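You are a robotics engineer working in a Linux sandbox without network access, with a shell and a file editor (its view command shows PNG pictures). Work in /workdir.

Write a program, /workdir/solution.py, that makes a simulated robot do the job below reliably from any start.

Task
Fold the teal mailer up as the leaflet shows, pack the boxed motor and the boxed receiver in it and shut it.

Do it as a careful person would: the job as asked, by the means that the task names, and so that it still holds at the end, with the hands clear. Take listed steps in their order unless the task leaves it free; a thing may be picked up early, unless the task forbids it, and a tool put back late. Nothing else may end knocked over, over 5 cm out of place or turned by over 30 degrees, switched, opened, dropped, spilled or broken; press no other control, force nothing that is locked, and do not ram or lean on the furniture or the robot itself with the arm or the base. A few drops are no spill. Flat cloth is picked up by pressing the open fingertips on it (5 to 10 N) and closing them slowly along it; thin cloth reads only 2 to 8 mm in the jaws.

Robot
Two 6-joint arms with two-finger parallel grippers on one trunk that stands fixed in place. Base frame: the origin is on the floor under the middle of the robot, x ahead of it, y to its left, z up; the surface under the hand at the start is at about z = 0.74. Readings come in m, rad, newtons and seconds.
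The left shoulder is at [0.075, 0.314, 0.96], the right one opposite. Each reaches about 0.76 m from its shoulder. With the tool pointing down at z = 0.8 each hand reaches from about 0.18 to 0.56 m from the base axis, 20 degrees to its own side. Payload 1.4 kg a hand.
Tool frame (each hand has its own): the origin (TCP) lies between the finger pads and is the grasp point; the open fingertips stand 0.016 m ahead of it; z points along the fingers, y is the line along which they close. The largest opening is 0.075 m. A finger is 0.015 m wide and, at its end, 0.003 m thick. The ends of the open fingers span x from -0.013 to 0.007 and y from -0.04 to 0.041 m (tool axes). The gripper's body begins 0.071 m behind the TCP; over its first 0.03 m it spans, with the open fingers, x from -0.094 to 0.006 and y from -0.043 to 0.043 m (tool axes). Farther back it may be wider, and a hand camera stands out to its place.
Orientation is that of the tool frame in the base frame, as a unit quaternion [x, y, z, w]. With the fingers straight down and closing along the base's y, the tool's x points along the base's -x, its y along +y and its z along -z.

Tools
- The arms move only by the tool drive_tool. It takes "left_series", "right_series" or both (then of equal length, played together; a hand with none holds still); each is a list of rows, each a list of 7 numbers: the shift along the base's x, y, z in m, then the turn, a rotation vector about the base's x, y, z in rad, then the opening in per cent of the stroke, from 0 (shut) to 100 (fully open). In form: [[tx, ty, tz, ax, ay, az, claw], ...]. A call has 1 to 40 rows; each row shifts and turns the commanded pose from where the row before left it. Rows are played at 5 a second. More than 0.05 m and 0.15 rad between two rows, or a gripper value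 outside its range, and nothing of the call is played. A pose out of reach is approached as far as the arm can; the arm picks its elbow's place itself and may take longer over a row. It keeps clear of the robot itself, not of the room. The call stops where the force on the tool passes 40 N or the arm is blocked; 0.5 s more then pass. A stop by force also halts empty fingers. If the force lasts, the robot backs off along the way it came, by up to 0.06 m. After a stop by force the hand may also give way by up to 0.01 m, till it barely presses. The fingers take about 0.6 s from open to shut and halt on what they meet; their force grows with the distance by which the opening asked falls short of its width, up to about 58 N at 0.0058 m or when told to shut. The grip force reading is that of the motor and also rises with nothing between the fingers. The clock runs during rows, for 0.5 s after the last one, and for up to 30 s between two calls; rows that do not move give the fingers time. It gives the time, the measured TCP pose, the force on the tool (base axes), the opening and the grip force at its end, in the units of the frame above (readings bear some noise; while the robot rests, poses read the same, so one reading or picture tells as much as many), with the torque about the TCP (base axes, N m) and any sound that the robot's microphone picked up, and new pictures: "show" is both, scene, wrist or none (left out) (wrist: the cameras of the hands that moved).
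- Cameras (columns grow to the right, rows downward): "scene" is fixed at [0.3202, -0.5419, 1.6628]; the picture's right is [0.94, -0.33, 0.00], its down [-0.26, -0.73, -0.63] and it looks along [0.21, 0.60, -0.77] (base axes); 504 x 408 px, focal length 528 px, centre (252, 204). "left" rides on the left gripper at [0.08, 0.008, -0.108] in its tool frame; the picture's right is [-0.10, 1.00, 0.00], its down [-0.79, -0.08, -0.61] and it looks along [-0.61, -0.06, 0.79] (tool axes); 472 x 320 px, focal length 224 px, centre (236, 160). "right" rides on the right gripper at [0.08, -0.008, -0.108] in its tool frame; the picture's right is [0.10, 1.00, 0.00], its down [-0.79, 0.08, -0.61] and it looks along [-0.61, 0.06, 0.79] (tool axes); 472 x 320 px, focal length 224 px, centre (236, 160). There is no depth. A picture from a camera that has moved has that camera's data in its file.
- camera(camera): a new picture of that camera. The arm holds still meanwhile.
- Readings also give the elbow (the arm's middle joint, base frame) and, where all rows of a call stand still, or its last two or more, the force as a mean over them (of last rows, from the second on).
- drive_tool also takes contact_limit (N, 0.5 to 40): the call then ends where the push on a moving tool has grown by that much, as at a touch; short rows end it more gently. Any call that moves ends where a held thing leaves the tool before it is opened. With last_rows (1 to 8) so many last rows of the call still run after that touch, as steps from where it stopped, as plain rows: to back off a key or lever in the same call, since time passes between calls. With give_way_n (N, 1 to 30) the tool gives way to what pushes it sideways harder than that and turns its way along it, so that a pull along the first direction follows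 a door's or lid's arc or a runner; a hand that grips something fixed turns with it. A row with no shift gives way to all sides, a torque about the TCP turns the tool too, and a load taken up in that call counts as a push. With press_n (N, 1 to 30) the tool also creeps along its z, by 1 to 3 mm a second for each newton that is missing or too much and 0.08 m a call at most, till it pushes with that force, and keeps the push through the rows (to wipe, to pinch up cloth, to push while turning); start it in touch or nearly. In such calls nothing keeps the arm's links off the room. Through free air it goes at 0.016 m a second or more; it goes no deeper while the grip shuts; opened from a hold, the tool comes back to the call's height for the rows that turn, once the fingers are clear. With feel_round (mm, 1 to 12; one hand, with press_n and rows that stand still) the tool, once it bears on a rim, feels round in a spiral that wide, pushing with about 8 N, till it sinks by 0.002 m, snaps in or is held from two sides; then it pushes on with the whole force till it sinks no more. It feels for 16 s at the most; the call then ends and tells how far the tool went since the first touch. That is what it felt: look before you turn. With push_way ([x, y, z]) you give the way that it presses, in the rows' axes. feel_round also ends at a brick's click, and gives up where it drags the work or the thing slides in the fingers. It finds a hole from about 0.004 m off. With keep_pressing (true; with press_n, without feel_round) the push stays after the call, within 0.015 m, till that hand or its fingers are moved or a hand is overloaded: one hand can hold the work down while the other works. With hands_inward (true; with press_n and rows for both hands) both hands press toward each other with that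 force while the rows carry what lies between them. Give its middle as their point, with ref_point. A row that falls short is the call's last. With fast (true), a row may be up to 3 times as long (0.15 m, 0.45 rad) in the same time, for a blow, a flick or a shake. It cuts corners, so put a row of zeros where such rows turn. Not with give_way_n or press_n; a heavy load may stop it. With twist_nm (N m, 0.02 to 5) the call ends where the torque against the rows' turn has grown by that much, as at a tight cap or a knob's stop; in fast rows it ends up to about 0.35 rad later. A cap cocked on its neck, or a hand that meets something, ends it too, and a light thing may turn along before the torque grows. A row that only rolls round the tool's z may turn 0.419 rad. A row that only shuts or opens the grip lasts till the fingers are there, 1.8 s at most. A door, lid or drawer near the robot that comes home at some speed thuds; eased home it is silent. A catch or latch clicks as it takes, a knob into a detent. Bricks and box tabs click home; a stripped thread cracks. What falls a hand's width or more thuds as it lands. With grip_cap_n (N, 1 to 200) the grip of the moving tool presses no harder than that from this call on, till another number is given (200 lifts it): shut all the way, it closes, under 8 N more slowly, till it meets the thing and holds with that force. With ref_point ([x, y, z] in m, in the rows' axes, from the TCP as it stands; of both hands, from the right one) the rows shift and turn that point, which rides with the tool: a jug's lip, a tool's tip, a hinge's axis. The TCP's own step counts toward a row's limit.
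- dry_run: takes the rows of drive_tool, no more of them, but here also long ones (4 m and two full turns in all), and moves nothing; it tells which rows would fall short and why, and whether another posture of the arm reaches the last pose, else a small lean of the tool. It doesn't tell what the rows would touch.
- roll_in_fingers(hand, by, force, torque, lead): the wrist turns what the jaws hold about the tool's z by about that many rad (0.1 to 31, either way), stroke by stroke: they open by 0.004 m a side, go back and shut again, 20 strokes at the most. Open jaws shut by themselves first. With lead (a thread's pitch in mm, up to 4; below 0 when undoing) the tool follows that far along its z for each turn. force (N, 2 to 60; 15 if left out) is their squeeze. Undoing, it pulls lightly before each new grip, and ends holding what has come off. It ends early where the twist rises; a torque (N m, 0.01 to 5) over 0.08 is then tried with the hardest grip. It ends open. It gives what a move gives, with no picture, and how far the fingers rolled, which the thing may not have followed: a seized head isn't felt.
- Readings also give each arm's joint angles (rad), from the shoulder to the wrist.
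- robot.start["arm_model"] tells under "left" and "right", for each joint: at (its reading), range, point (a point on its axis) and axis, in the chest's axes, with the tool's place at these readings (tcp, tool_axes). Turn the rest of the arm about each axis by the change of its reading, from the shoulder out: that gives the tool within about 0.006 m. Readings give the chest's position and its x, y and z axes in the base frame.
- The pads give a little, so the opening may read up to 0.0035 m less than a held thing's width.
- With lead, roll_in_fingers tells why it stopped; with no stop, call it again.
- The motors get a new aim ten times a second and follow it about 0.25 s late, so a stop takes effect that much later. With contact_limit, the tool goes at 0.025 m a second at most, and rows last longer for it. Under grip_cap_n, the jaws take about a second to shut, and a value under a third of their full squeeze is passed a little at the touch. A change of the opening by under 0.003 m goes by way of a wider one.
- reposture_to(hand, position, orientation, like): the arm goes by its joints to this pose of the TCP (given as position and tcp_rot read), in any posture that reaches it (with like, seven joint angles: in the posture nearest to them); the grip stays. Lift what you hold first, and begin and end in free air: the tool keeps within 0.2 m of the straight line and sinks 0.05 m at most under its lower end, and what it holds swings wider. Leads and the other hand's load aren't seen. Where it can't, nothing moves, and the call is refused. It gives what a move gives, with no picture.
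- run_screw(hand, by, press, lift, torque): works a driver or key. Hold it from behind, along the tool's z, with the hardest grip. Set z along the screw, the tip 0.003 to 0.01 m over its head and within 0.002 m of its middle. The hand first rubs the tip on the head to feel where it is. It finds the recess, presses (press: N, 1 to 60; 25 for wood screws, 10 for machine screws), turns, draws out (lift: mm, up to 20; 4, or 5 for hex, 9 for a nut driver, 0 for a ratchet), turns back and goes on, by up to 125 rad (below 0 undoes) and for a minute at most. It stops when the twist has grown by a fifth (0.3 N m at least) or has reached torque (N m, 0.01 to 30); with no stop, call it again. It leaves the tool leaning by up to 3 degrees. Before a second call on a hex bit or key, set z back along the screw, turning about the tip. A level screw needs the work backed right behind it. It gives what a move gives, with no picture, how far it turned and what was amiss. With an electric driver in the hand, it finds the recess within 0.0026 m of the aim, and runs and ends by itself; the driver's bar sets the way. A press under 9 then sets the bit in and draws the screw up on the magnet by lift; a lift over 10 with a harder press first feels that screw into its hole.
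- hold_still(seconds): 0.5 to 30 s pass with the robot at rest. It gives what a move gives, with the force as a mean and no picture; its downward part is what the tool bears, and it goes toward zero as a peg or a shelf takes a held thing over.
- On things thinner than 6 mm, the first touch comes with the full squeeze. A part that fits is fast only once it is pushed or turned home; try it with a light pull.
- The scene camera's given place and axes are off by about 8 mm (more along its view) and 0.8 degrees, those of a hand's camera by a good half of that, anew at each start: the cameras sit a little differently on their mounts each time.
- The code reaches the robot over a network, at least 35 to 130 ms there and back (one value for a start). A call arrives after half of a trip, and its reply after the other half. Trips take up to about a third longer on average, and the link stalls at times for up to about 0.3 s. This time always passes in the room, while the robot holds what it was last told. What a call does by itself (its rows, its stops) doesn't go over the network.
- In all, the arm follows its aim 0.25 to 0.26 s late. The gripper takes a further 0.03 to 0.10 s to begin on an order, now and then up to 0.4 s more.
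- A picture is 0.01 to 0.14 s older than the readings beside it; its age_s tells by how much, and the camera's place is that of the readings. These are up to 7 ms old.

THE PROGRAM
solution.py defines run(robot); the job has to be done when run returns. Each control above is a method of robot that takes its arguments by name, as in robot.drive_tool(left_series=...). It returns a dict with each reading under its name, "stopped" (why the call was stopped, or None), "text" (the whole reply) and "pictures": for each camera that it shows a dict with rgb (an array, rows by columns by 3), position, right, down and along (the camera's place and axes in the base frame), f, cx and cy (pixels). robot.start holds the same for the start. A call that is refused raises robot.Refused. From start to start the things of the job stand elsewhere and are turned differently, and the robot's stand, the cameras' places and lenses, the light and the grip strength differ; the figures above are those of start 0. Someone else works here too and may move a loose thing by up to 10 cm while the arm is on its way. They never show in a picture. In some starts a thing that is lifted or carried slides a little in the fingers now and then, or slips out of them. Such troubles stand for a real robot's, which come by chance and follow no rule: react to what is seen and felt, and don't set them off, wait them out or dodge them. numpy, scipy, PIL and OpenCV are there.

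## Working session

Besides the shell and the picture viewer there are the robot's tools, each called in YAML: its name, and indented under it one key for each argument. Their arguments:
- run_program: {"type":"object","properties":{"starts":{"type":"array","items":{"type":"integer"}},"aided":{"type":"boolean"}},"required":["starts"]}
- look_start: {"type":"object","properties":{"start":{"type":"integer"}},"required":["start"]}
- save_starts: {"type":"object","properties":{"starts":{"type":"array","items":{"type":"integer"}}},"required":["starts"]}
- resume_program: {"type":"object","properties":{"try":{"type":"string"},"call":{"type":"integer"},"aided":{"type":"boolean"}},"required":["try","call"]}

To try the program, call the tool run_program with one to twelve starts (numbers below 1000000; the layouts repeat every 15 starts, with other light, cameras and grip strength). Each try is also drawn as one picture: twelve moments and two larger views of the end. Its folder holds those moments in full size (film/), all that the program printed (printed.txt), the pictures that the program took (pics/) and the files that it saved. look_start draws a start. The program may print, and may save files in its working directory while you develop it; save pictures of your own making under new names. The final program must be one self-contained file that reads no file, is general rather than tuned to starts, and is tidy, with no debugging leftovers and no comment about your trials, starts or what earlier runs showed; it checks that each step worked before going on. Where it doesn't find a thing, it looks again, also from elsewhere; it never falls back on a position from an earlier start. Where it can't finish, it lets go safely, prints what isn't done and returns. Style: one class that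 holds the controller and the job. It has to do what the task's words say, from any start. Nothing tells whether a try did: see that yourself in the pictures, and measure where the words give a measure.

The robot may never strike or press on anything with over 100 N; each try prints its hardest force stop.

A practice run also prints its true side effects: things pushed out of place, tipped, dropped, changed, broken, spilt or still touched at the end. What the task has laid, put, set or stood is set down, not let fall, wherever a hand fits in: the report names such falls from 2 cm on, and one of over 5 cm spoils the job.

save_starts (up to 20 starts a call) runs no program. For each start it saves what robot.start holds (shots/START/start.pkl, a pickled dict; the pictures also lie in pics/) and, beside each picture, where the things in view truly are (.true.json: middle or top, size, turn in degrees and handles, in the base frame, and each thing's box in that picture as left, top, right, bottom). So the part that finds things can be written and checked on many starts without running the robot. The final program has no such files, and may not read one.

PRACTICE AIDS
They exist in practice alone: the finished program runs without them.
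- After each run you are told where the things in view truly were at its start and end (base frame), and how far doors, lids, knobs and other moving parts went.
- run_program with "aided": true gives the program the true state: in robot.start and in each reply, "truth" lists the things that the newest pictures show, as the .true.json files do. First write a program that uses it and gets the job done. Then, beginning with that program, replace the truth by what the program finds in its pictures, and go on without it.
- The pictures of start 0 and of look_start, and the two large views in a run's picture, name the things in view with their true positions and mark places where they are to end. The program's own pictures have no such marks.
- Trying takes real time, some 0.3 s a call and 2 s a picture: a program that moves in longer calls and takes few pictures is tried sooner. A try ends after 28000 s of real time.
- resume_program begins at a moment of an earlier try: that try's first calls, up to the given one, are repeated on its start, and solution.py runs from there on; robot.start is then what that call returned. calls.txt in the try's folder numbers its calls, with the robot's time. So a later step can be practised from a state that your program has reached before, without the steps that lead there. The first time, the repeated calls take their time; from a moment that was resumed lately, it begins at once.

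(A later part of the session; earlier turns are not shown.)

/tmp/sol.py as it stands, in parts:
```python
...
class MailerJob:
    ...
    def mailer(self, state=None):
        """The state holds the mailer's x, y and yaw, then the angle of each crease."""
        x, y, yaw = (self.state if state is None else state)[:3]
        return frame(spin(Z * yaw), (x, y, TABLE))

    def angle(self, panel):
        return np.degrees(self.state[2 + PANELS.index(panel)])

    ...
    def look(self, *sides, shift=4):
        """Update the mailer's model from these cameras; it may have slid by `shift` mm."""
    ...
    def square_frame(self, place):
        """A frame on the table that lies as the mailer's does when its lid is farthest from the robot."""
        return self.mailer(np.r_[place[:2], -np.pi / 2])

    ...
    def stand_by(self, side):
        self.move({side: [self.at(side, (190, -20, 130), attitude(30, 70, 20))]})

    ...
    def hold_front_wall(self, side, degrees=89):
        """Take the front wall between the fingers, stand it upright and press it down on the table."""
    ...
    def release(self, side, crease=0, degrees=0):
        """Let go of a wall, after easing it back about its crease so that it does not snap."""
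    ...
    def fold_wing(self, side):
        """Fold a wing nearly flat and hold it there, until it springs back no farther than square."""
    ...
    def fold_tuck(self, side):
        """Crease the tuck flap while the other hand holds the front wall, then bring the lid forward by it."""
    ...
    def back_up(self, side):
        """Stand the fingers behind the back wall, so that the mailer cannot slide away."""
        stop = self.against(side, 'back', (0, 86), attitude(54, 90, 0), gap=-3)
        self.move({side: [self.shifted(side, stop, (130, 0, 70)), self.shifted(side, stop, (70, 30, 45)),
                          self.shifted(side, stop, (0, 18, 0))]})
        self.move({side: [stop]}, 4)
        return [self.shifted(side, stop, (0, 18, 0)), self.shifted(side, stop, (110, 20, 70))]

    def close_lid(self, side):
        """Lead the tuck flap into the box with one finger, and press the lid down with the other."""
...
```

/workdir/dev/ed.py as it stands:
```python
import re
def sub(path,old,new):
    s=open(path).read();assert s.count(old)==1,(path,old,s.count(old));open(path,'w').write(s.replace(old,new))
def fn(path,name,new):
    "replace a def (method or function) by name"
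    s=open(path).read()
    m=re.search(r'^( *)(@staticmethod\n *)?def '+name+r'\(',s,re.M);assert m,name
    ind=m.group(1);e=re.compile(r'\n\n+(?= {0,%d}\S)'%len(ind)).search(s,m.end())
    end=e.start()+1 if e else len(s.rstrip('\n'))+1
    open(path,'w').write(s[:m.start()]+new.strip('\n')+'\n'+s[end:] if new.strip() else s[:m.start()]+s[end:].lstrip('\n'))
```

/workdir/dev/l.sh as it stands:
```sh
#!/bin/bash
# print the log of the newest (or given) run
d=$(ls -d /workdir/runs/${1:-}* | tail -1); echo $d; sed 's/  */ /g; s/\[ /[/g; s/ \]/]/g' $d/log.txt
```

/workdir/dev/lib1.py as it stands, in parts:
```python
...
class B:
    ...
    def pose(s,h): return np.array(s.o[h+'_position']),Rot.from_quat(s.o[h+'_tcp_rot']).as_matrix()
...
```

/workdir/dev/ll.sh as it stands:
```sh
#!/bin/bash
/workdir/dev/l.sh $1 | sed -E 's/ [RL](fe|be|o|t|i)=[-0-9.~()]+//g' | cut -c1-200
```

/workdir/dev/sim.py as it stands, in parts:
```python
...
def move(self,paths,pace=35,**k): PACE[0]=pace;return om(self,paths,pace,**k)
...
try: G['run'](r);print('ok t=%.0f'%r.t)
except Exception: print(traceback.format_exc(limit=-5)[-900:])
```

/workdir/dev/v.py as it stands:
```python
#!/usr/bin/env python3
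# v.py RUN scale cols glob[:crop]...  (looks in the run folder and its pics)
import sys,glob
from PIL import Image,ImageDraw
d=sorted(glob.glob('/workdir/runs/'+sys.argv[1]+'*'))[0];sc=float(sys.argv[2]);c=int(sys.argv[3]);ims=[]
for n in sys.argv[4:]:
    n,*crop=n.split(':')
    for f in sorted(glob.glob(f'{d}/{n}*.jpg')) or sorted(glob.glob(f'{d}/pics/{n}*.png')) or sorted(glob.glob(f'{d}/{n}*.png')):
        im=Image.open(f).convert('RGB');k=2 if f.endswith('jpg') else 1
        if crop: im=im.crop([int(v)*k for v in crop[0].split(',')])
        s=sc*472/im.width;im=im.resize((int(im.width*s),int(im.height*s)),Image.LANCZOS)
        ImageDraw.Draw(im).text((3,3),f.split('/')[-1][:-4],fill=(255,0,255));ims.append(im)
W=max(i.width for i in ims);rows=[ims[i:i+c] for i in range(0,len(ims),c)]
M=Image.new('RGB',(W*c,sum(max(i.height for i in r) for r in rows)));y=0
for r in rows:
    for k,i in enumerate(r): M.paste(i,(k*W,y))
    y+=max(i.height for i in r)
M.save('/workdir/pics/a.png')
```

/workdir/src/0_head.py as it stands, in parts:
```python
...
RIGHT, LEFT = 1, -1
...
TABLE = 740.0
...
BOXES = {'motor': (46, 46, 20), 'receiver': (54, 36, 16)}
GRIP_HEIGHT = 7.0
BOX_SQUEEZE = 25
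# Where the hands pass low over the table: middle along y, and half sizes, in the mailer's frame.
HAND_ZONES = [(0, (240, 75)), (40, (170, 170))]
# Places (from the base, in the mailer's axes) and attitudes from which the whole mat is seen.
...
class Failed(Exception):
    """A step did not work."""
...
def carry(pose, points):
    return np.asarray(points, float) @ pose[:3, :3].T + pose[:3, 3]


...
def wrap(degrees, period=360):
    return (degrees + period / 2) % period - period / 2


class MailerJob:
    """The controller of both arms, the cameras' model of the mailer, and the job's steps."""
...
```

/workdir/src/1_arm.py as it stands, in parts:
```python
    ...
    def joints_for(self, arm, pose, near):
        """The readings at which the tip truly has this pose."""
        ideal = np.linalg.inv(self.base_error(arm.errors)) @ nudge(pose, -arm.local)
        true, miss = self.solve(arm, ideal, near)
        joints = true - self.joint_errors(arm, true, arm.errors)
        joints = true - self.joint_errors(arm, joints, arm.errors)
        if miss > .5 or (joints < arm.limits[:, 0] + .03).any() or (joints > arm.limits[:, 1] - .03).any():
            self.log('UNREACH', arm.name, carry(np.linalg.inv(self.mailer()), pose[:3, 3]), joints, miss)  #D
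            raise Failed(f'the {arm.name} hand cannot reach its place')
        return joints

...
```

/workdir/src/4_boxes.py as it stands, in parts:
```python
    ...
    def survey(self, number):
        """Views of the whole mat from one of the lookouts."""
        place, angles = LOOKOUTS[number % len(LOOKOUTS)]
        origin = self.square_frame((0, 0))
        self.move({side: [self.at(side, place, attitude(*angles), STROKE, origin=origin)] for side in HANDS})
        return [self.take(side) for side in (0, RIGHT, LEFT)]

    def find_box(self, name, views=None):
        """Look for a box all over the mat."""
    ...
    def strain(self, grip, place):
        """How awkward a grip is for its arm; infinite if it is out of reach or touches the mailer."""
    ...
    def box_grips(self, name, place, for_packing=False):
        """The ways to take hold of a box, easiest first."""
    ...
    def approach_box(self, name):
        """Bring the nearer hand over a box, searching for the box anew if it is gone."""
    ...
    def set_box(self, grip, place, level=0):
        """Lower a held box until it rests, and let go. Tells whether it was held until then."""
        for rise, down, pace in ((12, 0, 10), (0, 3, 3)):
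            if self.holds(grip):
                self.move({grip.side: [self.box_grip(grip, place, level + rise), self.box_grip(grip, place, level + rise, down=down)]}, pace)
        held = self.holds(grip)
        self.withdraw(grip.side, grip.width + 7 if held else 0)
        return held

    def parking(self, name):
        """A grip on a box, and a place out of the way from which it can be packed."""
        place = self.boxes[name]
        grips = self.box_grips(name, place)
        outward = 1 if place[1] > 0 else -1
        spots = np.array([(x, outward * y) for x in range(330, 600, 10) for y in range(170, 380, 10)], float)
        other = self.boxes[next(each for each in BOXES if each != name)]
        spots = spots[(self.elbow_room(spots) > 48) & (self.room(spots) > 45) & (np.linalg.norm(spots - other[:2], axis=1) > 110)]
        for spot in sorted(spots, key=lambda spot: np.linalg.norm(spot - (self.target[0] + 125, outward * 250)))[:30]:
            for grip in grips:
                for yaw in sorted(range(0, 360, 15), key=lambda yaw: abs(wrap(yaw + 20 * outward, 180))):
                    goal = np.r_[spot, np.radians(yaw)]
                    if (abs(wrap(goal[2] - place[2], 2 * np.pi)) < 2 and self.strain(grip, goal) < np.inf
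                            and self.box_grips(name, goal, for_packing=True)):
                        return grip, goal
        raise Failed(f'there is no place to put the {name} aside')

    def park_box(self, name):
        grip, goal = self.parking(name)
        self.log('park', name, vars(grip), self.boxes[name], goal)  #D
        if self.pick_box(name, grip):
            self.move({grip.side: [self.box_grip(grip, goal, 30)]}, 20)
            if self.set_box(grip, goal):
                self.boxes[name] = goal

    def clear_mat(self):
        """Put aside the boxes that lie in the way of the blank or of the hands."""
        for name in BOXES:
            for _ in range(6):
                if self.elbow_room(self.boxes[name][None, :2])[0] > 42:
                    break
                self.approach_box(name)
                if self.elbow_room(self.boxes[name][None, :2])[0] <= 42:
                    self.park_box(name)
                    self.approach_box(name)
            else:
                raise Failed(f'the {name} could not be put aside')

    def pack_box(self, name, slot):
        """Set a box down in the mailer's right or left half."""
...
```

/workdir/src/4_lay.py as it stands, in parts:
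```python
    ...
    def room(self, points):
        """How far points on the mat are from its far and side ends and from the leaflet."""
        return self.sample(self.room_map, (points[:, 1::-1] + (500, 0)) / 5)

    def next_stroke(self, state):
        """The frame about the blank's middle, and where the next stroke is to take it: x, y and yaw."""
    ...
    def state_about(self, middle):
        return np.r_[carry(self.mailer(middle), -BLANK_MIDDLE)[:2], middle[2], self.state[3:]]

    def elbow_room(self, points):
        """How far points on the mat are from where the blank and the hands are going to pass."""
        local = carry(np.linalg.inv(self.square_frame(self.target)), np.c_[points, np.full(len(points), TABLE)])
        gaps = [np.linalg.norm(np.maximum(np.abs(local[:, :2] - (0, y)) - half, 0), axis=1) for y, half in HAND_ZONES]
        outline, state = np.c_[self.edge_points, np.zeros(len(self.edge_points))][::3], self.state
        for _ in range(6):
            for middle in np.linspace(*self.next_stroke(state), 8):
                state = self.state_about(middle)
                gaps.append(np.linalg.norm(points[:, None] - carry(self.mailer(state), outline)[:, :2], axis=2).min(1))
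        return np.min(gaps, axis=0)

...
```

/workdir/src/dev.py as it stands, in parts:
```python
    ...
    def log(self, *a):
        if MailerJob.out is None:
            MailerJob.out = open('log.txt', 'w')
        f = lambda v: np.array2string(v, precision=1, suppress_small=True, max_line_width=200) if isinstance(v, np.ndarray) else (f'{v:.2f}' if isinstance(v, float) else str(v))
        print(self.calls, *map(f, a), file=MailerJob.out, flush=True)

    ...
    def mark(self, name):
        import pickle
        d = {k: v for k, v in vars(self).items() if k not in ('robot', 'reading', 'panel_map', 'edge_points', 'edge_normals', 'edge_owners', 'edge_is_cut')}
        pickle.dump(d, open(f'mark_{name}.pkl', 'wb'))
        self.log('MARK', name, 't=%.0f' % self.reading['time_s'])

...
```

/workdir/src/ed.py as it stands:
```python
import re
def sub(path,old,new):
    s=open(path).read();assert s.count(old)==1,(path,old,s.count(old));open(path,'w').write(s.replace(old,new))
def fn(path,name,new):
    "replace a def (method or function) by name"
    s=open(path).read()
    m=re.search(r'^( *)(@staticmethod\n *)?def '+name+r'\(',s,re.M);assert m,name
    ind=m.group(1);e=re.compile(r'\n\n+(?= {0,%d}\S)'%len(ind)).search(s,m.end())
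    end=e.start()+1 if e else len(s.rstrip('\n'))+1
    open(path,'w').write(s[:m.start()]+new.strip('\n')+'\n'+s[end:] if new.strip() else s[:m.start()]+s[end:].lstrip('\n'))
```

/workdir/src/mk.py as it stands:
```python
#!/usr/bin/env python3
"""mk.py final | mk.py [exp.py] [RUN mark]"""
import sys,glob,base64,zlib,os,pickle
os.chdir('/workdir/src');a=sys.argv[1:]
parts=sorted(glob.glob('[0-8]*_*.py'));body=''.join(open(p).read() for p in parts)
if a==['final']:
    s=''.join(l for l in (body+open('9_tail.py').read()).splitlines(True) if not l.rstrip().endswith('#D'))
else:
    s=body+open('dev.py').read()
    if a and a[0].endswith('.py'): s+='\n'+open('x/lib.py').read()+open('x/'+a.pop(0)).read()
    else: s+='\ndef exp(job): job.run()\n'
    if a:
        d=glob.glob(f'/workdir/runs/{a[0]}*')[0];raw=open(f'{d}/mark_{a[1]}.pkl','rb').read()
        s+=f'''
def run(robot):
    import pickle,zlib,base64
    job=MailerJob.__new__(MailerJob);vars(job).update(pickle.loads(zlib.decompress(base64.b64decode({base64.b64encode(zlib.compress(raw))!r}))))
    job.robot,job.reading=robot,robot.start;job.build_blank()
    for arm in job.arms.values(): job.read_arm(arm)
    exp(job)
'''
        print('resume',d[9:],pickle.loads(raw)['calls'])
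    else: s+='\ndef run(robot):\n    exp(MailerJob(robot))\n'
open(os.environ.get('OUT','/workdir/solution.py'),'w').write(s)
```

```bash
cd /workdir/src; python3 - <<'E'
from ed import *
sub('0_head.py',"HAND_ZONES = [(0, (240, 75)), (40, (170, 170))]","HAND_ZONES = [(-28, (320, 33)), (50, (255, 110)), (50, (200, 135))]")
fn('4_lay.py','elbow_room','''    def merit(self, name, spots):
        """By how much a box at each spot would be in the way of the blank, the hands or other things (0 or below)."""
        local = carry(np.linalg.inv(self.square_frame(self.target)), np.c_[spots, np.full(len(spots), TABLE)])
        gaps = [np.linalg.norm(np.maximum(np.abs(local[:, :2] - (0, y)) - half, 0), axis=1) - 30 for y, half in HAND_ZONES]
        gaps += [np.linalg.norm(spots - place[:2], axis=1) - 100 for other, place in self.boxes.items() if other != name]
        outline, state = np.c_[self.edge_points, np.zeros(len(self.edge_points))][::3], self.state
        for _ in range(6 if self.angle('back') < 30 else 0):
            for middle in np.linspace(*self.next_stroke(state), 8):
                state = self.state_about(middle)
                gaps.append(2 * np.linalg.norm(spots[:, None] - carry(self.mailer(state), outline)[:, :2], axis=2).min(1) - 90)
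        return np.minimum(np.min(gaps, axis=0), 0)
''')
fn('4_boxes.py','parking','''    def parking(self, name):
        """A grip on a box, and a place out of the way from which it can be packed."""
        place = self.boxes[name]
        grips = self.box_grips(name, place)
        outward = 1 if place[1] > 0 else -1
        spots = np.array([(x, outward * y) for x in range(440, 640, 10) for y in range(170, 400, 10)], float)
        costs = (np.linalg.norm(spots - (self.target[0] + 100, outward * 290), axis=1)
                 - 12 * self.merit(name, spots) + 12 * np.maximum(38 - self.room(spots), 0))
        for spot in spots[np.argsort(costs)[:20]]:
            for yaw in sorted(range(0, 360, 15), key=lambda yaw: abs(wrap(yaw + 15 * outward, 180))):
                goal = np.r_[spot, np.radians(yaw)]
                for grip in grips:
                    if (abs(wrap(goal[2] - place[2], 2 * np.pi)) < 2 and self.strain(grip, goal) < np.inf
                            and self.box_grips(name, goal, for_packing=True)):
                        return grip, goal
        raise Failed(f'there is no place to put the {name} aside')
''')
fn('4_boxes.py','clear_mat','''    def clear_mat(self):
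        """Put aside the boxes that lie in the way of the blank or of the hands."""
        for name in BOXES:
            enough = -6
            for _ in range(7):
                self.approach_box(name)
                if self.merit(name, self.boxes[name][None, :2])[0] > enough:
                    break
                self.park_box(name)
                enough = min(enough, self.merit(name, self.parking(name)[1][None, :2])[0] - 20)
            else:
                raise Failed(f'the {name} could not be put aside')
''')
E
cat > x/a.py <<'E'
def exp(j):
    R,L=RIGHT,LEFT
    j.boxes,j.target,j.room_map={},(400,0),np.full((201,201),100.)
    j.look(R,L)
    views=j.survey(0)
    for n in BOXES: j.find_box(n,views)
    j.stand_by(R);j.stand_by(L)
    j.pack_box('motor',L);j.look(R,L);j.pack_box('receiver',R);j.look(R,L);j.mark('packed')
    j.verbose=False
    j.hold_front_wall(LEFT,j.angle('front'));j.look(RIGHT);j.fold_wing(RIGHT);j.stand_by(RIGHT);j.release(LEFT);j.stand_by(LEFT);j.look(RIGHT,LEFT)
    j.hold_front_wall(RIGHT,j.angle('front'));j.look(LEFT);j.fold_wing(LEFT);j.mark('wings')
    j.fold_tuck(LEFT);j.stand_by(LEFT);j.look(RIGHT,LEFT,shift=8);j.mark('tuck')
    back=j.back_up(LEFT);j.look(RIGHT,shift=3);j.close_lid(RIGHT);j.move({LEFT:back});j.stand_by(RIGHT);j.stand_by(LEFT)
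    j.look(RIGHT,LEFT,shift=8);j.mark('shut')
E
cat > x/b.py <<'E'
def exp(j):
    R,L=RIGHT,LEFT
    j.boxes,j.target,j.room_map={'motor':np.r_[521,229,np.radians(-107)],'receiver':np.r_[601,-247,np.radians(-136)]},(400,0),np.full((201,201),100.)
    j.take=lambda s:0;j.note_box=lambda *a:True;j.holds=lambda g:True;j.log=print
    j.pack_box('motor',L);j.pack_box('receiver',R)
    for n in BOXES: j.park_box(n)
E
./mk.py b.py 087 sides; C=1 python3 ../dev/sim.py
```

```text
resume runs/087_start11 280
UNREACH left [-232.2613512   121.63713323    7.        ] [ 0.1821628   0.8258363   1.55568943  0.71490522  1.57692389 -3.28835082] 0.000243958952007057
UNREACH left [-232.4619598   120.97214058    7.        ] [ 0.19270873  0.97778504  1.24437644  1.04941707  1.60153352 -3.27707046] 0.0005274894838484281
UNREACH left [-232.65647301  120.3273534     7.        ] [ 0.20208433  1.20536815  0.81074449  1.43114182  1.62247913 -3.26329873] 0.003369492901596072
UNREACH left [-232.83898064  119.72236321    7.        ] [ 0.2102454   1.41513156  0.43759328  1.76778804  1.63988809 -3.24794354] 20.957242249703576
UNREACH left [-233.0039373   119.17555235    7.        ] [ 0.21723059  1.62181876  0.08675051  2.08369629  1.65379805 -3.23130659] 61.70865278695923
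UNREACH left [-232.4619598   120.97214058    7.        ] [ 0.19270873  0.97778504  1.24437644  1.04941707  1.60153352 -3.27707046] 0.0005274894838484281
UNREACH left [-232.65647301  120.3273534     7.        ] [ 0.20208433  1.20536815  0.81074449  1.43114182  1.62247913 -3.26329873] 0.003369492901596072
UNREACH left [-232.83898064  119.72236321    7.        ] [ 0.2102454   1.41513156  0.43759328  1.76778804  1.63988809 -3.24794354] 20.957242249703576
pack motor {'side': -1, 'quarter': 1, 'skew': -20, 'width': 46, 'cost': np.float64(2.7351495862383985)}
290 ['pack_box:1054', 'set_box:992', 'withdraw:982'] l:front1@0/4s54 l:back-1@0/4s50 l:lid0@2/4s63 l:Lw8@2/4s80
291 ['pack_box:1054', 'set_box:992', 'withdraw:983'] l:front4@0/4s50 l:back1@0/4s45 l:lid-1@0/4s54
UNREACH right [243.43796828 203.4060604    7.        ] [ 0.10727528  1.38189614  0.46911842  1.34035216  1.56775544 -0.68903512] 45.57186936802208
UNREACH right [242.95360958 203.90391147   7.        ] [ 0.07378536  1.67348524 -0.16036902  1.53257017  1.46197728 -0.71315651] 10.610809150860884
UNREACH right [243.43796828 203.4060604    7.        ] [ 0.12728731  1.26340688  0.69619237  1.24010684  1.56765382 -2.23826561] 0.0028677360707589222
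UNREACH right [242.94011721 202.9217017    7.        ] [ 0.0781337   1.56240379  0.06914197  1.6717369   1.42844966 -2.29487993] 15.297559692767404
UNREACH right [242.45739309 202.45206      7.        ] [ 0.03198694  1.63318185 -0.05914065  1.84801769  1.3010435  -2.36355326] 39.769623331038886
UNREACH right [242.00446325 202.01140512   7.        ] [-0.010083    1.66358567 -0.08091377  1.9765343   1.18668595 -2.44426636] 67.93593750294899
UNREACH right [241.59508974 201.61312613   7.        ] [-0.04741266  1.70008914 -0.09535886  2.10876241  1.0852621  -2.53500797] 96.45507304962324
UNREACH right [243.43796828 203.4060604    7.        ] [0.00607149 1.20760222 0.81059412 1.18282056 1.56770513 2.35108854] 0.0001058587885250311
UNREACH right [243.92232697 202.90820933   7.        ] [0.04534478 1.48878881 0.22327428 1.62253962 1.67745251 2.39659566] 16.595053820513698
UNREACH right [244.39196867 202.42548521   7.        ] [ 0.08152532  1.64479316 -0.07839751  1.90826931  1.77538779  2.4526396 ] 46.088245746608
UNREACH right [244.83262356 201.97255538   7.        ] [0.11351071 1.33310302 0.59468014 1.6523828  1.86291626 2.50757554] 70.7204373152432
UNREACH right [245.23090255 201.56318187   7.        ] [0.1440038  1.41611316 0.49951692 1.87782764 1.94127974 2.57844926] 113.18364330495767
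UNREACH right [243.43796828 203.4060604    7.        ] [-1.30881640e-03  1.34743747e+00  5.39179745e-01  1.30258460e+00
  1.56764954e+00  7.75499560e-01] 37.40538134922068
UNREACH right [243.93581935 203.89041909   7.        ] [ 0.0419405   1.65214112 -0.11644546  1.54386379  1.70309813  0.80998605] 10.95853022378415
UNREACH right [242.95360958 203.90391147   7.        ] [ 0.07378536  1.67348524 -0.16036902  1.53257017  1.46197728 -0.71315651] 10.610809150860884
UNREACH right [243.92232697 202.90820933   7.        ] [0.04534478 1.48878881 0.22327428 1.62253962 1.67745251 2.39659566] 16.595053820513698
UNREACH right [244.39196867 202.42548521   7.        ] [ 0.08152532  1.64479316 -0.07839751  1.90826931  1.77538779  2.4526396 ] 46.088245746608
UNREACH right [244.83262356 201.97255538   7.        ] [0.11351071 1.33310302 0.59468014 1.6523828  1.86291626 2.50757554] 70.7204373152432
pack receiver {'side': 1, 'quarter': 0, 'skew': -30, 'width': 36, 'cost': np.float64(3.0110953727362775)}
303 ['exp:1821', 'pack_box:1054', 'set_box:990'] r:Rt7@3/5s63 r:Ri7@3/5s63
304 ['pack_box:1054', 'set_box:992', 'withdraw:982'] r:front3@1/4s54 r:back0@2/4s54 r:lid2@2/4s63 r:Rw4@2/4s63 r:Rt7@0/4s63 r:Ri7@3/4s63
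305 ['pack_box:1054', 'set_box:992', 'withdraw:983'] r:front5@0/4s54 r:back2@0/4s54 r:lid2@0/4s54 r:Rw6@0/4s63
UNREACH left [-232.2613512   121.63713323    7.        ] [ 0.1821628   0.8258363   1.55568943  0.71490522  1.57692389 -3.28835082] 0.000243958952007057
UNREACH left [-232.4619598   120.97214058    7.        ] [ 0.19270873  0.97778504  1.24437644  1.04941707  1.60153352 -3.27707046] 0.0005274894838484281
UNREACH left [-232.65647301  120.3273534     7.        ] [ 0.20208433  1.20536815  0.81074449  1.43114182  1.62247913 -3.26329873] 0.003369492901596072
UNREACH left [-232.83898064  119.72236321    7.        ] [ 0.2102454   1.41513156  0.43759328  1.76778804  1.63988809 -3.24794354] 20.957242249703576
UNREACH left [-233.0039373   119.17555235    7.        ] [ 0.21723059  1.62181876  0.08675051  2.08369629  1.65379805 -3.23130659] 61.70865278695923
UNREACH left [-293.36014291   99.73892856    7.        ] [ 0.05890196  0.87797321  1.43964943  0.95187563  1.61914263 -3.3728667 ] 0.005839587102501759
UNREACH left [-293.53203488   99.08774575    7.        ] [ 0.07556313  1.0579529   1.1058599   1.27923653  1.6538584  -3.34800964] 0.007422430196016564
UNREACH left [-293.69331749   98.47675468    7.        ] [ 0.08992538  1.34514186  0.57714385  1.69582007  1.68234711 -3.32069104] 0.008966321281332108
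park motor {'side': -1, 'quarter': 1, 'skew': -10, 'width': 46, 'cost': np.float64(2.750583533457583)} [521.        229.         -1.8675023] [500.         290.           2.87979327]
UNREACH right [243.43796828 203.4060604    7.        ] [ 0.10727528  1.38189614  0.46911842  1.34035216  1.56775544 -0.68903512] 45.57186936802208
UNREACH right [242.95360958 203.90391147   7.        ] [ 0.07378536  1.67348524 -0.16036902  1.53257017  1.46197728 -0.71315651] 10.610809150860884
UNREACH right [243.43796828 203.4060604    7.        ] [ 0.12728731  1.26340688  0.69619237  1.24010684  1.56765382 -2.23826561] 0.0028677360707589222
UNREACH right [242.94011721 202.9217017    7.        ] [ 0.0781337   1.56240379  0.06914197  1.6717369   1.42844966 -2.29487993] 15.297559692767404
UNREACH right [242.45739309 202.45206      7.        ] [ 0.03198694  1.63318185 -0.05914065  1.84801769  1.3010435  -2.36355326] 39.769623331038886
UNREACH right [242.00446325 202.01140512   7.        ] [-0.010083    1.66358567 -0.08091377  1.9765343   1.18668595 -2.44426636] 67.93593750294899
UNREACH right [241.59508974 201.61312613   7.        ] [-0.04741266  1.70008914 -0.09535886  2.10876241  1.0852621  -2.53500797] 96.45507304962324
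UNREACH right [243.43796828 203.4060604    7.        ] [0.00607149 1.20760222 0.81059412 1.18282056 1.56770513 2.35108854] 0.0001058587885250311
UNREACH right [243.92232697 202.90820933   7.        ] [0.04534478 1.48878881 0.22327428 1.62253962 1.67745251 2.39659566] 16.595053820513698
UNREACH right [244.39196867 202.42548521   7.        ] [ 0.08152532  1.64479316 -0.07839751  1.90826931  1.77538779  2.4526396 ] 46.088245746608
UNREACH right [244.83262356 201.97255538   7.        ] [0.11351071 1.33310302 0.59468014 1.6523828  1.86291626 2.50757554] 70.7204373152432
UNREACH right [245.23090255 201.56318187   7.        ] [0.1440038  1.41611316 0.49951692 1.87782764 1.94127974 2.57844926] 113.18364330495767
UNREACH right [243.43796828 203.4060604    7.        ] [-1.30881640e-03  1.34743747e+00  5.39179745e-01  1.30258460e+00
  1.56764954e+00  7.75499560e-01] 37.40538134922068
UNREACH right [243.93581935 203.89041909   7.        ] [ 0.0419405   1.65214112 -0.11644546  1.54386379  1.70309813  0.80998605] 10.95853022378415
UNREACH right [286.99539471 101.89635413   7.        ] [-0.02155121  0.88807727  1.42877726  1.06043098  1.60962728 -3.44681928] 0.005919338278937661
UNREACH right [287.17212331 101.24646729   7.        ] [-0.00482187  1.06820881  1.09229295  1.38892549  1.64457219 -3.42166188] 0.007522004836366976
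UNREACH right [287.33794401 100.6366922    7.        ] [ 0.00959308  1.35938829  0.5517675   1.81079325  1.67322124 -3.39402042] 0.008811913030044369
park receiver {'side': 1, 'quarter': 0, 'skew': -30, 'width': 36, 'cost': np.float64(3.0110953727362775)} [ 601.         -247.           -2.37364778] [ 500.         -290.            3.40339204]
ok t=97
```

```bash
cd /workdir/src; python3 - <<'E'
from ed import *
sub('0_head.py',"            self.log('UNREACH', arm.name, carry(np.linalg.inv(self.mailer()), pose[:3, 3]), joints, miss)  #D\n" if "self.log('UNREACH'" in open('0_head.py').read() else "GRIP_HEIGHT = 7.0","            MailerJob.unreach = ('UNREACH', arm.name, carry(np.linalg.inv(self.mailer()), pose[:3, 3]).round(), joints.round(2), round(miss))  #D\n")
sub('0_head.py',"GRIP_HEIGHT = 7.0","GRIP_HEIGHT = 8.0")
sub('4_boxes.py',"grip.width + 7 if held","grip.width + 5 if held")
sub('../dev/sim.py',"except Exception: print(","except Exception: print(getattr(MJ,'unreach',''),")
E
grep -n "unreach\|UNREACH" *.py; ./mk.py a.py 087 sides
```

```text
0_head.py:72:            MailerJob.unreach = ('UNREACH', arm.name, carry(np.linalg.inv(self.mailer()), pose[:3, 3]).round(), joints.round(2), round(miss))  #D
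1_arm.py:84:            self.log('UNREACH', arm.name, carry(np.linalg.inv(self.mailer()), pose[:3, 3]), joints, miss)  #D
resume runs/087_start11 280Traceback (most recent call last):
  File "<stdin>", line 3, in <module>
  File "/workdir/src/ed.py", line 3, in sub
    s=open(path).read();assert s.count(old)==1,(path,old,s.count(old));open(path,'w').write(s.replace(old,new))
                               ^^^^^^^^^^^^^^^
AssertionError: ('0_head.py', 'GRIP_HEIGHT = 7.0', 0)
```

resume_program:
  try: "runs/087_start11"
  call: 280
  aided: true

```text
start 11: the program crashed; ended at 578 s after 0 calls; force stops 0; side effects: none; picture: runs/093_start11/film.png
truly, at the start (base frame, m): teal mailer middle [0.485, -0.05, 0.741], turned -88.0 degrees; boxed motor middle [0.521, 0.229, 0.75], turned -107.0 degrees; teal mailer inside top [0.489, -0.05, 0.743], turned -88.0 degrees; boxed receiver middle [0.601, -0.247, 0.748], turned -136.0 degrees; stubby aerial middle [0.418, 0.51, 0.761], turned -90.0 degrees; pink drone battery middle [0.42, 0.42, 0.753], turned -93.0 degrees; red thumb nut middle [0.416, -0.503, 0.747], turned -90.0 degrees; red thumb nut middle [0.416, -0.555, 0.747], turned -90.0 degrees; purple thumb nut middle [0.418, 0.563, 0.748], turned -90.0 degrees; guard post middle [0.49, -0.515, 0.784], turned -90.0 degrees; guard post middle [0.49, -0.56, 0.784], turned -90.0 degrees; brass spacer block middle [0.416, -0.635, 0.746], turned -87.0 degrees; guard post middle [0.49, -0.605, 0.784], turned -90.0 degrees; yellow push-on propeller middle [0.548, 0.408, 0.748], turned -39.0 degrees; red push-on propeller middle [0.548, 0.533, 0.748], turned -70.0 degrees; top plate middle [0.418, 0.725, 0.746], turned -88.0 degrees
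truly, at the end (base frame, m): teal mailer middle [0.398, -0.016, 0.741], turned -93.0 degrees; boxed motor middle [0.521, 0.229, 0.75], turned -107.0 degrees; teal mailer inside top [0.402, -0.016, 0.743], turned -93.0 degrees; boxed receiver middle [0.601, -0.247, 0.748], turned -136.0 degrees; teal mailer left wall top middle [0.401, 0.064, 0.799], turned to 85.1 degrees (shut 90.0, open 0.0); teal mailer right wall top middle [0.394, -0.097, 0.799], turned to 85.2 degrees (shut 90.0, open 0.0); teal mailer right lid wing middle [0.466, -0.112, 0.836], turned to 0.0 degrees (shut 90.0, open 0.0); teal mailer left front ear middle [0.371, 0.065, 0.771], turned to 89.2 degrees (shut 90.0, open 0.0); teal mailer left lid wing middle [0.474, 0.073, 0.836], turned to 0.0 degrees (shut 90.0, open 0.0); teal mailer left outer wall middle [0.401, 0.067, 0.77], turned to 89.4 degrees (shut 90.0, open 0.0); teal mailer right outer wall middle [0.394, -0.1, 0.77], turned to 89.4 degrees (shut 90.0, open 0.0); teal mailer right front ear middle [0.364, -0.095, 0.771], turned to 89.2 degrees (shut 90.0, open 0.0); teal mailer left inner wall middle [0.401, 0.06, 0.771], turned to 94.2 degrees (shut 90.0, open 0.0); teal mailer right inner wall middle [0.394, -0.093, 0.771], turned to 94.1 degrees (shut 90.0, open 0.0); teal mailer right back ear middle [0.425, -0.098, 0.771], turned to 89.2 degrees (shut 90.0, open 0.0); teal mailer left back ear middle [0.432, 0.062, 0.771], turned to 89.2 degrees (shut 90.0, open 0.0)
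truly, parts that move: teal mailer left wall top turns from 90 (shut) to 0 (open) degrees: 85.1 at the start, 85.1 to 85.1 on the way, 85.1 at the end; teal mailer right wall top turns from 90 (shut) to 0 (open) degrees: 85.2 at the start, 85.2 to 85.2 on the way, 85.2 at the end; teal mailer right lid wing turns from 90 (shut) to 0 (open) degrees: 0 at the start, 0 to 0 on the way, 0 at the end; teal mailer left front ear turns from 90 (shut) to 0 (open) degrees: 89.2 at the start, 89.2 to 89.2 on the way, 89.2 at the end; teal mailer left lid wing turns from 90 (shut) to 0 (open) degrees: 0 at the start, 0 to 0 on the way, 0 at the end; teal mailer left outer wall turns from 90 (shut) to 0 (open) degrees: 89.4 at the start, 89.4 to 89.4 on the way, 89.4 at the end; teal mailer right outer wall turns from 90 (shut) to 0 (open) degrees: 89.4 at the start, 89.4 to 89.4 on the way, 89.4 at the end; teal mailer right front ear turns from 90 (shut) to 0 (open) degrees: 89.2 at the start, 89.2 to 89.2 on the way, 89.2 at the end
Traceback (most recent call last):
  File "solution.py", line 72
    MailerJob.unreach = ('UNREACH', arm.name, carry(np.linalg.inv(self.mailer()), pose[:3, 3]).round(), joints.round(2), round(miss))  #D
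IndentationError: unexpected indent
```

```bash
cd /workdir/src; python3 - <<'E'
from ed import *
new="            MailerJob.unreach = ('UNREACH', arm.name, carry(np.linalg.inv(self.mailer()), pose[:3, 3]).round(), joints.round(2), round(miss))  #D\n"
sub('0_head.py',new,"GRIP_HEIGHT = 8.0")
sub('1_arm.py',"            self.log('UNREACH', arm.name, carry(np.linalg.inv(self.mailer()), pose[:3, 3]), joints, miss)  #D\n",new)
sub('4_boxes.py',"grip.width + 7 if held","grip.width + 5 if held")
sub('../dev/sim.py',"except Exception: print(","except Exception: print(getattr(MJ,'unreach',''),")
sub('mk.py',"open(os.environ","compile(s,'solution.py','exec')\nopen(os.environ")
E
sed -n 68,76p 0_head.py; ./mk.py b.py 087 sides; C=1 python3 ../dev/sim.py | tail -8; ./mk.py a.py 087 sides
```

```text
PANELS = list(BLANK)
CREASE_INSET = 1.2  # by so much a folded crease is rounded off
BLANK_MIDDLE = np.array([0, 45., 0])
BOXES = {'motor': (46, 46, 20), 'receiver': (54, 36, 16)}
GRIP_HEIGHT = 8.0
BOX_SQUEEZE = 25
# Where the hands pass low over the table: middle along y, and half sizes, in the mailer's frame.
HAND_ZONES = [(-28, (320, 33)), (50, (255, 110)), (50, (200, 135))]
# Places (from the base, in the mailer's axes) and attitudes from which the whole mat is seen.
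resume runs/087_start11 280
291 ['pack_box:1054', 'set_box:992', 'withdraw:983'] l:back4@0/4s45 l:lid2@0/4s54
pack receiver {'side': 1, 'quarter': 0, 'skew': -30, 'width': 36, 'cost': np.float64(3.011768250154342)}
303 ['exp:1821', 'pack_box:1054', 'set_box:990'] r:Ri7@3/5s63
304 ['pack_box:1054', 'set_box:992', 'withdraw:982'] r:front6@1/4s54 r:back3@0/4s54 r:lid5@0/4s63 r:Rw6@0/4s63 r:Ri7@2/4s63
305 ['pack_box:1054', 'set_box:992', 'withdraw:983'] r:back5@0/4s54 r:lid4@0/4s54
park motor {'side': -1, 'quarter': 1, 'skew': -10, 'width': 46, 'cost': np.float64(2.7518142759227167)} [521.        229.         -1.8675023] [500.         290.           2.87979327]
park receiver {'side': 1, 'quarter': 0, 'skew': -30, 'width': 36, 'cost': np.float64(3.011768250154342)} [ 601.         -247.           -2.37364778] [ 500.         -290.            3.40339204]
ok t=97
resume runs/087_start11 280
```

resume_program:
  try: "runs/087_start11"
  call: 280
  aided: true

```text
start 11: the program ran to its end; ended at 842 s after 141 calls; force stops 0; side effects: none; picture: runs/094_start11/film.png
truly, at the start (base frame, m): teal mailer middle [0.485, -0.05, 0.741], turned -88.0 degrees; boxed motor middle [0.521, 0.229, 0.75], turned -107.0 degrees; teal mailer inside top [0.489, -0.05, 0.743], turned -88.0 degrees; boxed receiver middle [0.601, -0.247, 0.748], turned -136.0 degrees; stubby aerial middle [0.418, 0.51, 0.761], turned -90.0 degrees; pink drone battery middle [0.42, 0.42, 0.753], turned -93.0 degrees; red thumb nut middle [0.416, -0.503, 0.747], turned -90.0 degrees; red thumb nut middle [0.416, -0.555, 0.747], turned -90.0 degrees; purple thumb nut middle [0.418, 0.563, 0.748], turned -90.0 degrees; guard post middle [0.49, -0.515, 0.784], turned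 -90.0 degrees; guard post middle [0.49, -0.56, 0.784], turned -90.0 degrees; brass spacer block middle [0.416, -0.635, 0.746], turned -87.0 degrees; guard post middle [0.49, -0.605, 0.784], turned -90.0 degrees; yellow push-on propeller middle [0.548, 0.408, 0.748], turned -39.0 degrees; red push-on propeller middle [0.548, 0.533, 0.748], turned -70.0 degrees; top plate middle [0.418, 0.725, 0.746], turned -88.0 degrees
truly, at the end (base frame, m): teal mailer right wall top middle [0.405, -0.099, 0.799], turned to 84.8 degrees (shut 90.0, open 0.0); teal mailer left wall top middle [0.405, 0.062, 0.799], turned to 84.7 degrees (shut 90.0, open 0.0); teal mailer right front ear middle [0.374, -0.099, 0.771], turned to 89.2 degrees (shut 90.0, open 0.0); teal mailer right outer wall middle [0.405, -0.102, 0.77], turned to 89.4 degrees (shut 90.0, open 0.0); teal mailer left outer wall middle [0.405, 0.065, 0.77], turned to 89.4 degrees (shut 90.0, open 0.0); teal mailer right inner wall middle [0.405, -0.095, 0.771], turned to 94.4 degrees (shut 90.0, open 0.0); teal mailer left front ear middle [0.375, 0.061, 0.771], turned to 89.2 degrees (shut 90.0, open 0.0); teal mailer left inner wall middle [0.405, 0.058, 0.771], turned to 94.5 degrees (shut 90.0, open 0.0); teal mailer right back ear middle [0.436, -0.099, 0.772], turned to 89.2 degrees (shut 90.0, open 0.0); teal mailer left back ear middle [0.436, 0.061, 0.772], turned to 89.2 degrees (shut 90.0, open 0.0); teal mailer lid middle [0.418, -0.019, 0.796], turned to 103.3 degrees (shut 90.0, open 0.0); teal mailer tuck flap middle [0.369, -0.019, 0.77], turned to 73.9 degrees (shut 90.0, open 0.0); teal mailer front wall middle [0.355, -0.019, 0.769], turned to 79.2 degrees (shut 90.0, open 0.0); teal mailer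 back wall middle [0.455, -0.019, 0.77], turned to 78.7 degrees (shut 90.0, open 0.0); pink drone battery middle [0.42, 0.42, 0.753], turned -93.0 degrees; yellow push-on propeller middle [0.548, 0.408, 0.748], turned -39.0 degrees
truly, parts that move: teal mailer left wall top turns from 90 (shut) to 0 (open) degrees: 85.1 at the start, 84.7 to 85.1 on the way, 84.7 at the end; teal mailer right wall top turns from 90 (shut) to 0 (open) degrees: 85.2 at the start, 84.8 to 85.2 on the way, 84.8 at the end; teal mailer right lid wing turns from 90 (shut) to 0 (open) degrees: 0 at the start, 0 to 153.9 on the way, 90 at the end; teal mailer left front ear turns from 90 (shut) to 0 (open) degrees: 89.2 at the start, 89.2 to 89.2 on the way, 89.2 at the end; teal mailer left lid wing turns from 90 (shut) to 0 (open) degrees: 0 at the start, 0 to 154.3 on the way, 91.3 at the end; teal mailer left outer wall turns from 90 (shut) to 0 (open) degrees: 89.4 at the start, 89.4 to 89.4 on the way, 89.4 at the end; teal mailer right outer wall turns from 90 (shut) to 0 (open) degrees: 89.4 at the start, 89.3 to 89.4 on the way, 89.4 at the end; teal mailer right front ear turns from 90 (shut) to 0 (open) degrees: 89.2 at the start, 89.2 to 89.2 on the way, 89.2 at the end
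```

```bash
cd /workdir; dev/ll.sh
```

```text
/workdir/runs/094_start11
282 LOOK [1, -1] 0.85/364 [398.3 -2.8] -90.2 d [-0.2 0.] front=80 back=81 lid=-16 tuck=-3
286 BOX motor [0, 1, -1] 0.94 [513.4 246.8] 76 err [-7.6 17.8] 3 z [0.74, 0.76] 
286 BOX receiver [0, 1, -1] 0.95 [608.1 -224.2] 46 err [7.1 22.8] 2 z [0.74, 0.756] 
290 BOX motor [-1] 0.46 [511.9 245.8] 75 err [-9.1 16.8] 2 z [0.74, 0.76] 
294 BOX motor [0, 1, -1] 0.94 [513.4 246.8] 76 err [-7.6 17.8] 3 z [0.74, 0.76] 
296 BOX motor [-1] 0.89 [511.9 246.7] 75 err [-9.1 17.7] 2 z [0.74, 0.76] 
296 pack motor {'side': -1, 'quarter': 3, 'skew': -10, 'width': 46, 'cost': np.float64(2.6852177706499383)}
298 BOX motor [-1] 0.95 [510.9 247.7] 74 err [-10.1 18.7] 2 z [0.74, 0.76] 
303 LOOK [1] 0.96/179 [397.9 -0.9] -90.5 d [-0.4 1.9] front=79(80) back=81(80) lid=-16(-14)
311 BOX motor [-1] 0.97 [398.2 31.1] -0 err [-1.8 9.1] 2 z [0.743, 0.763] 
314 LOOK [1, -1] 0.87/351 [398.5 -2.1] -90.5 d [0.5 -1.2] front=79(80) back=81 lid=-16(-14) tuck=-3(-1)
316 BOX receiver [1] 0.70 [609.7 -223.9] 50 err [8.7 23.1] 6 z [0.74, 0.756] 
316 pack receiver {'side': 1, 'quarter': 2, 'skew': -30, 'width': 36, 'cost': np.float64(3.1998260196746564)}
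318 BOX receiver [1] 0.90 [608.2 -224.4] 48 err [7.2 22.6] 4 z [0.74, 0.756] 
323 LOOK [-1] 0.75/164 [399.3 -4.5] -89.9 d [0.9 -2.4] front=79(80) back=81(80) lid=-16(-14)
331 BOX receiver [1] 1.00 [397.7 -38.5] 90 err [0.7 13.5] 3 z [0.743, 0.759] 
334 LOOK [1, -1] 0.80/311 [398.4 -2.6] -90.2 d [-1. 1.9] front=79 back=81 lid=-16(-14)
334 MARK packed t=658
338 LOOK [1] 0.89/138 [401. -1.4] -89.9 d [2.6 1.2] front=79(80) back=81(80) lid=-16(-14)
343 wing 3 [0.404, -0.014, 0.742] -90.0 front=79.8 back=79.5 lid=-20.7 tuck=-1.3 Rw=153.8
347 LOOK [1] 0.88/130 [403.6 0.8] -87.9 d [2.6 2.2] front=79(80) back=81(79) lid=-16(-14) Rw=91(90)
350 eased [0.404, -0.015, 0.742] -90.0 front=79.8 back=78.8 lid=-14.0
352 opened [0.404, -0.015, 0.741] -90.0 front=79.8 back=78.8 lid=-14.0
354 out [0.404, -0.015, 0.741] -90.0 front=79.8 back=78.8 lid=-14.0 Rw=90.1
357 LOOK [1, -1] 0.79/328 [404.1 0.2] -87.6 d [0.5 -0.6] front=79 back=81 lid=-16(-14) Rw=91(90)
361 LOOK [-1] 0.78/155 [404.8 -2.4] -87.8 d [0.7 -2.7] front=79(80) back=81(79) lid=-16(-14) Rw=91(90)
366 wing 3 [0.407, -0.017, 0.742] -92.0 front=79.6 back=78.7 lid=-20.7 tuck=-1.2 Lw=154.3
370 LOOK [-1] 0.83/130 [406.5 -4.] -89.5 d [1.7 -1.6] front=79(79) back=81(78) lid=-17 Rw=91(90) Lw=91(91)
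370 MARK wings t=739
373 tuck pinched 2.10 [0.408, -0.017, 0.741] -92.0 front=79.2 back=78.3 lid=-19.5 tuck=33.1 Rw=90.0 Lw=91.4
375 tuck folded [0.408, -0.017, 0.741] -92.0 front=79.1 back=78.3 lid=-7.3 tuck=63.6 Rw=90.0 Lw=91.4
377 eased [0.408, -0.017, 0.741] -92.0 front=79.1 back=78.3 lid=-7.3 tuck=63.7 Rw=90.0 Lw=91.4
379 opened [0.408, -0.017, 0.741] -92.0 front=79.1 back=78.3 lid=-7.4 tuck=63.8 Rw=90.0 Lw=91.4
381 out [0.408, -0.017, 0.741] -92.0 front=79.1 lid=-7.4 tuck=63.8 Rw=90.0 Lw=91.4
384 tuck most [0.408, -0.017, 0.741] -92.0 back=78.3 lid=-7.8 tuck=85.7 Rw=90.0 Lw=91.4
387 lid forward [0.407, -0.017, 0.741] -92.0 front=79.1 back=78.4 lid=36.1 tuck=43.0 Rw=90.0 Lw=91.4
393 LOOK [1, -1] 0.72/350 [407.4 -3.5] -89.0 d [0.9 0.6] front=79 back=80 lid=18 tuck=50 Rw=91(90) Lw=91(91)
393 MARK tuck t=792
396 LOOK [1] 0.77/113 [406.1 -2.9] -88.5 d [-1.4 0.5] front=79 back=79(78) lid=19(19) tuck=50 Rw=91(90) Lw=91(91)
399 A [0.404, -0.018, 0.742] -91.0 back=78.6 lid=42.2 tuck=61.9 Rw=90.0 Lw=91.3
401 B [0.406, -0.018, 0.741] -90.0 front=79.2 back=78.7 lid=72.5 tuck=78.9 Rw=90.0 Lw=91.3
403 C [0.407, -0.018, 0.741] -90.0 front=79.2 back=78.7 lid=87.6 tuck=80.8 Rw=90.0 Lw=91.3
405 D [0.406, -0.018, 0.741] -90.0 front=79.2 back=78.7 lid=87.7 tuck=80.7 Rw=90.0 Lw=91.3
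407 D2 [0.406, -0.018, 0.741] -90.0 front=79.2 back=78.7 lid=89.5 tuck=80.4 Rw=90.0 Lw=91.3
411 E [0.405, -0.019, 0.741] -90.0 front=79.2 back=78.7 lid=102.4 tuck=74.5 Rw=90.0 Lw=91.3
413 E2 [0.405, -0.019, 0.741] -90.0 front=79.2 back=78.7 lid=103.1 tuck=74.0 Rw=90.0 Lw=91.3
415 F [0.405, -0.019, 0.741] -90.0 front=79.2 back=78.7 lid=103.3 tuck=73.9 Rw=90.0 Lw=91.3
421 LOOK [1, -1] 0.77/287 [405.3 -6.] -88.0 d [-0.7 -3.1] front=79 back=80 lid=95(103) tuck=80~8 Rw=91(90) Lw=91(91)
421 MARK shut t=842
```

```bash
cd /workdir; ls runs/094_start11/pics | grep png | sed -n '1,22p' | tr '\n' ' '; ls runs/094_start11/film; dev/v.py 094 1 3 010_ 018_ 031_ 036_ 051_ v421_r
```

```text
333_left.png 334_right.png 335_left.png 337_scene.png 338_right.png 339_left.png 343_left.png 345_scene.png 346_right.png 347_left.png 349_left.png 351_left.png 356_right.png 364_left.png 367_right.png 368_left.png 370_right.png 372_right.png 377_left.png 385_right.png 388_right.png 389_left.png 00_578s.png
01_581s.png
02_593s.png
03_593s.png
04_625s.png
05_658s.png
06_696s.png
07_735s.png
08_775s.png
09_775s.png
10_817s.png
11_842s.png
```

View /workdir/pics/a.png

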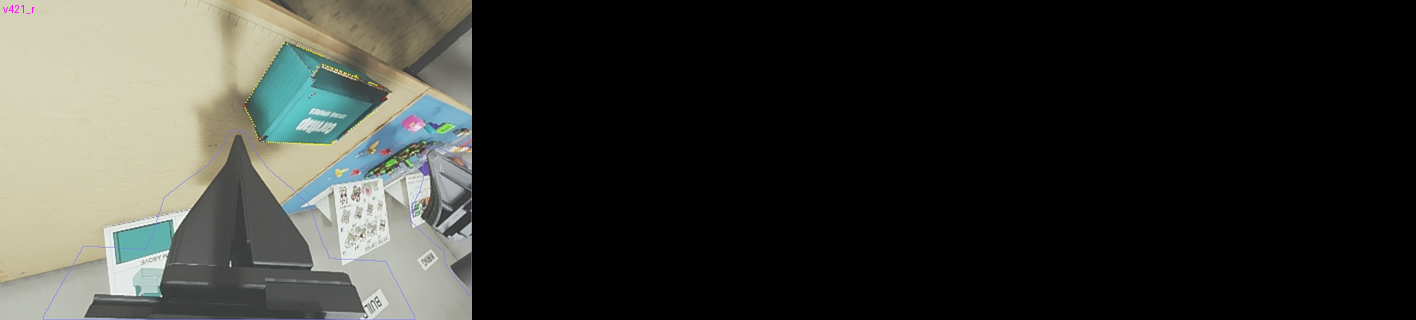

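```bash
cd /workdir; dev/v.py 094 1 3 343_ 349_ 351_ 364_ 370_ 372_ 385_ 389_ v421_l
```

```text
(no output)
```

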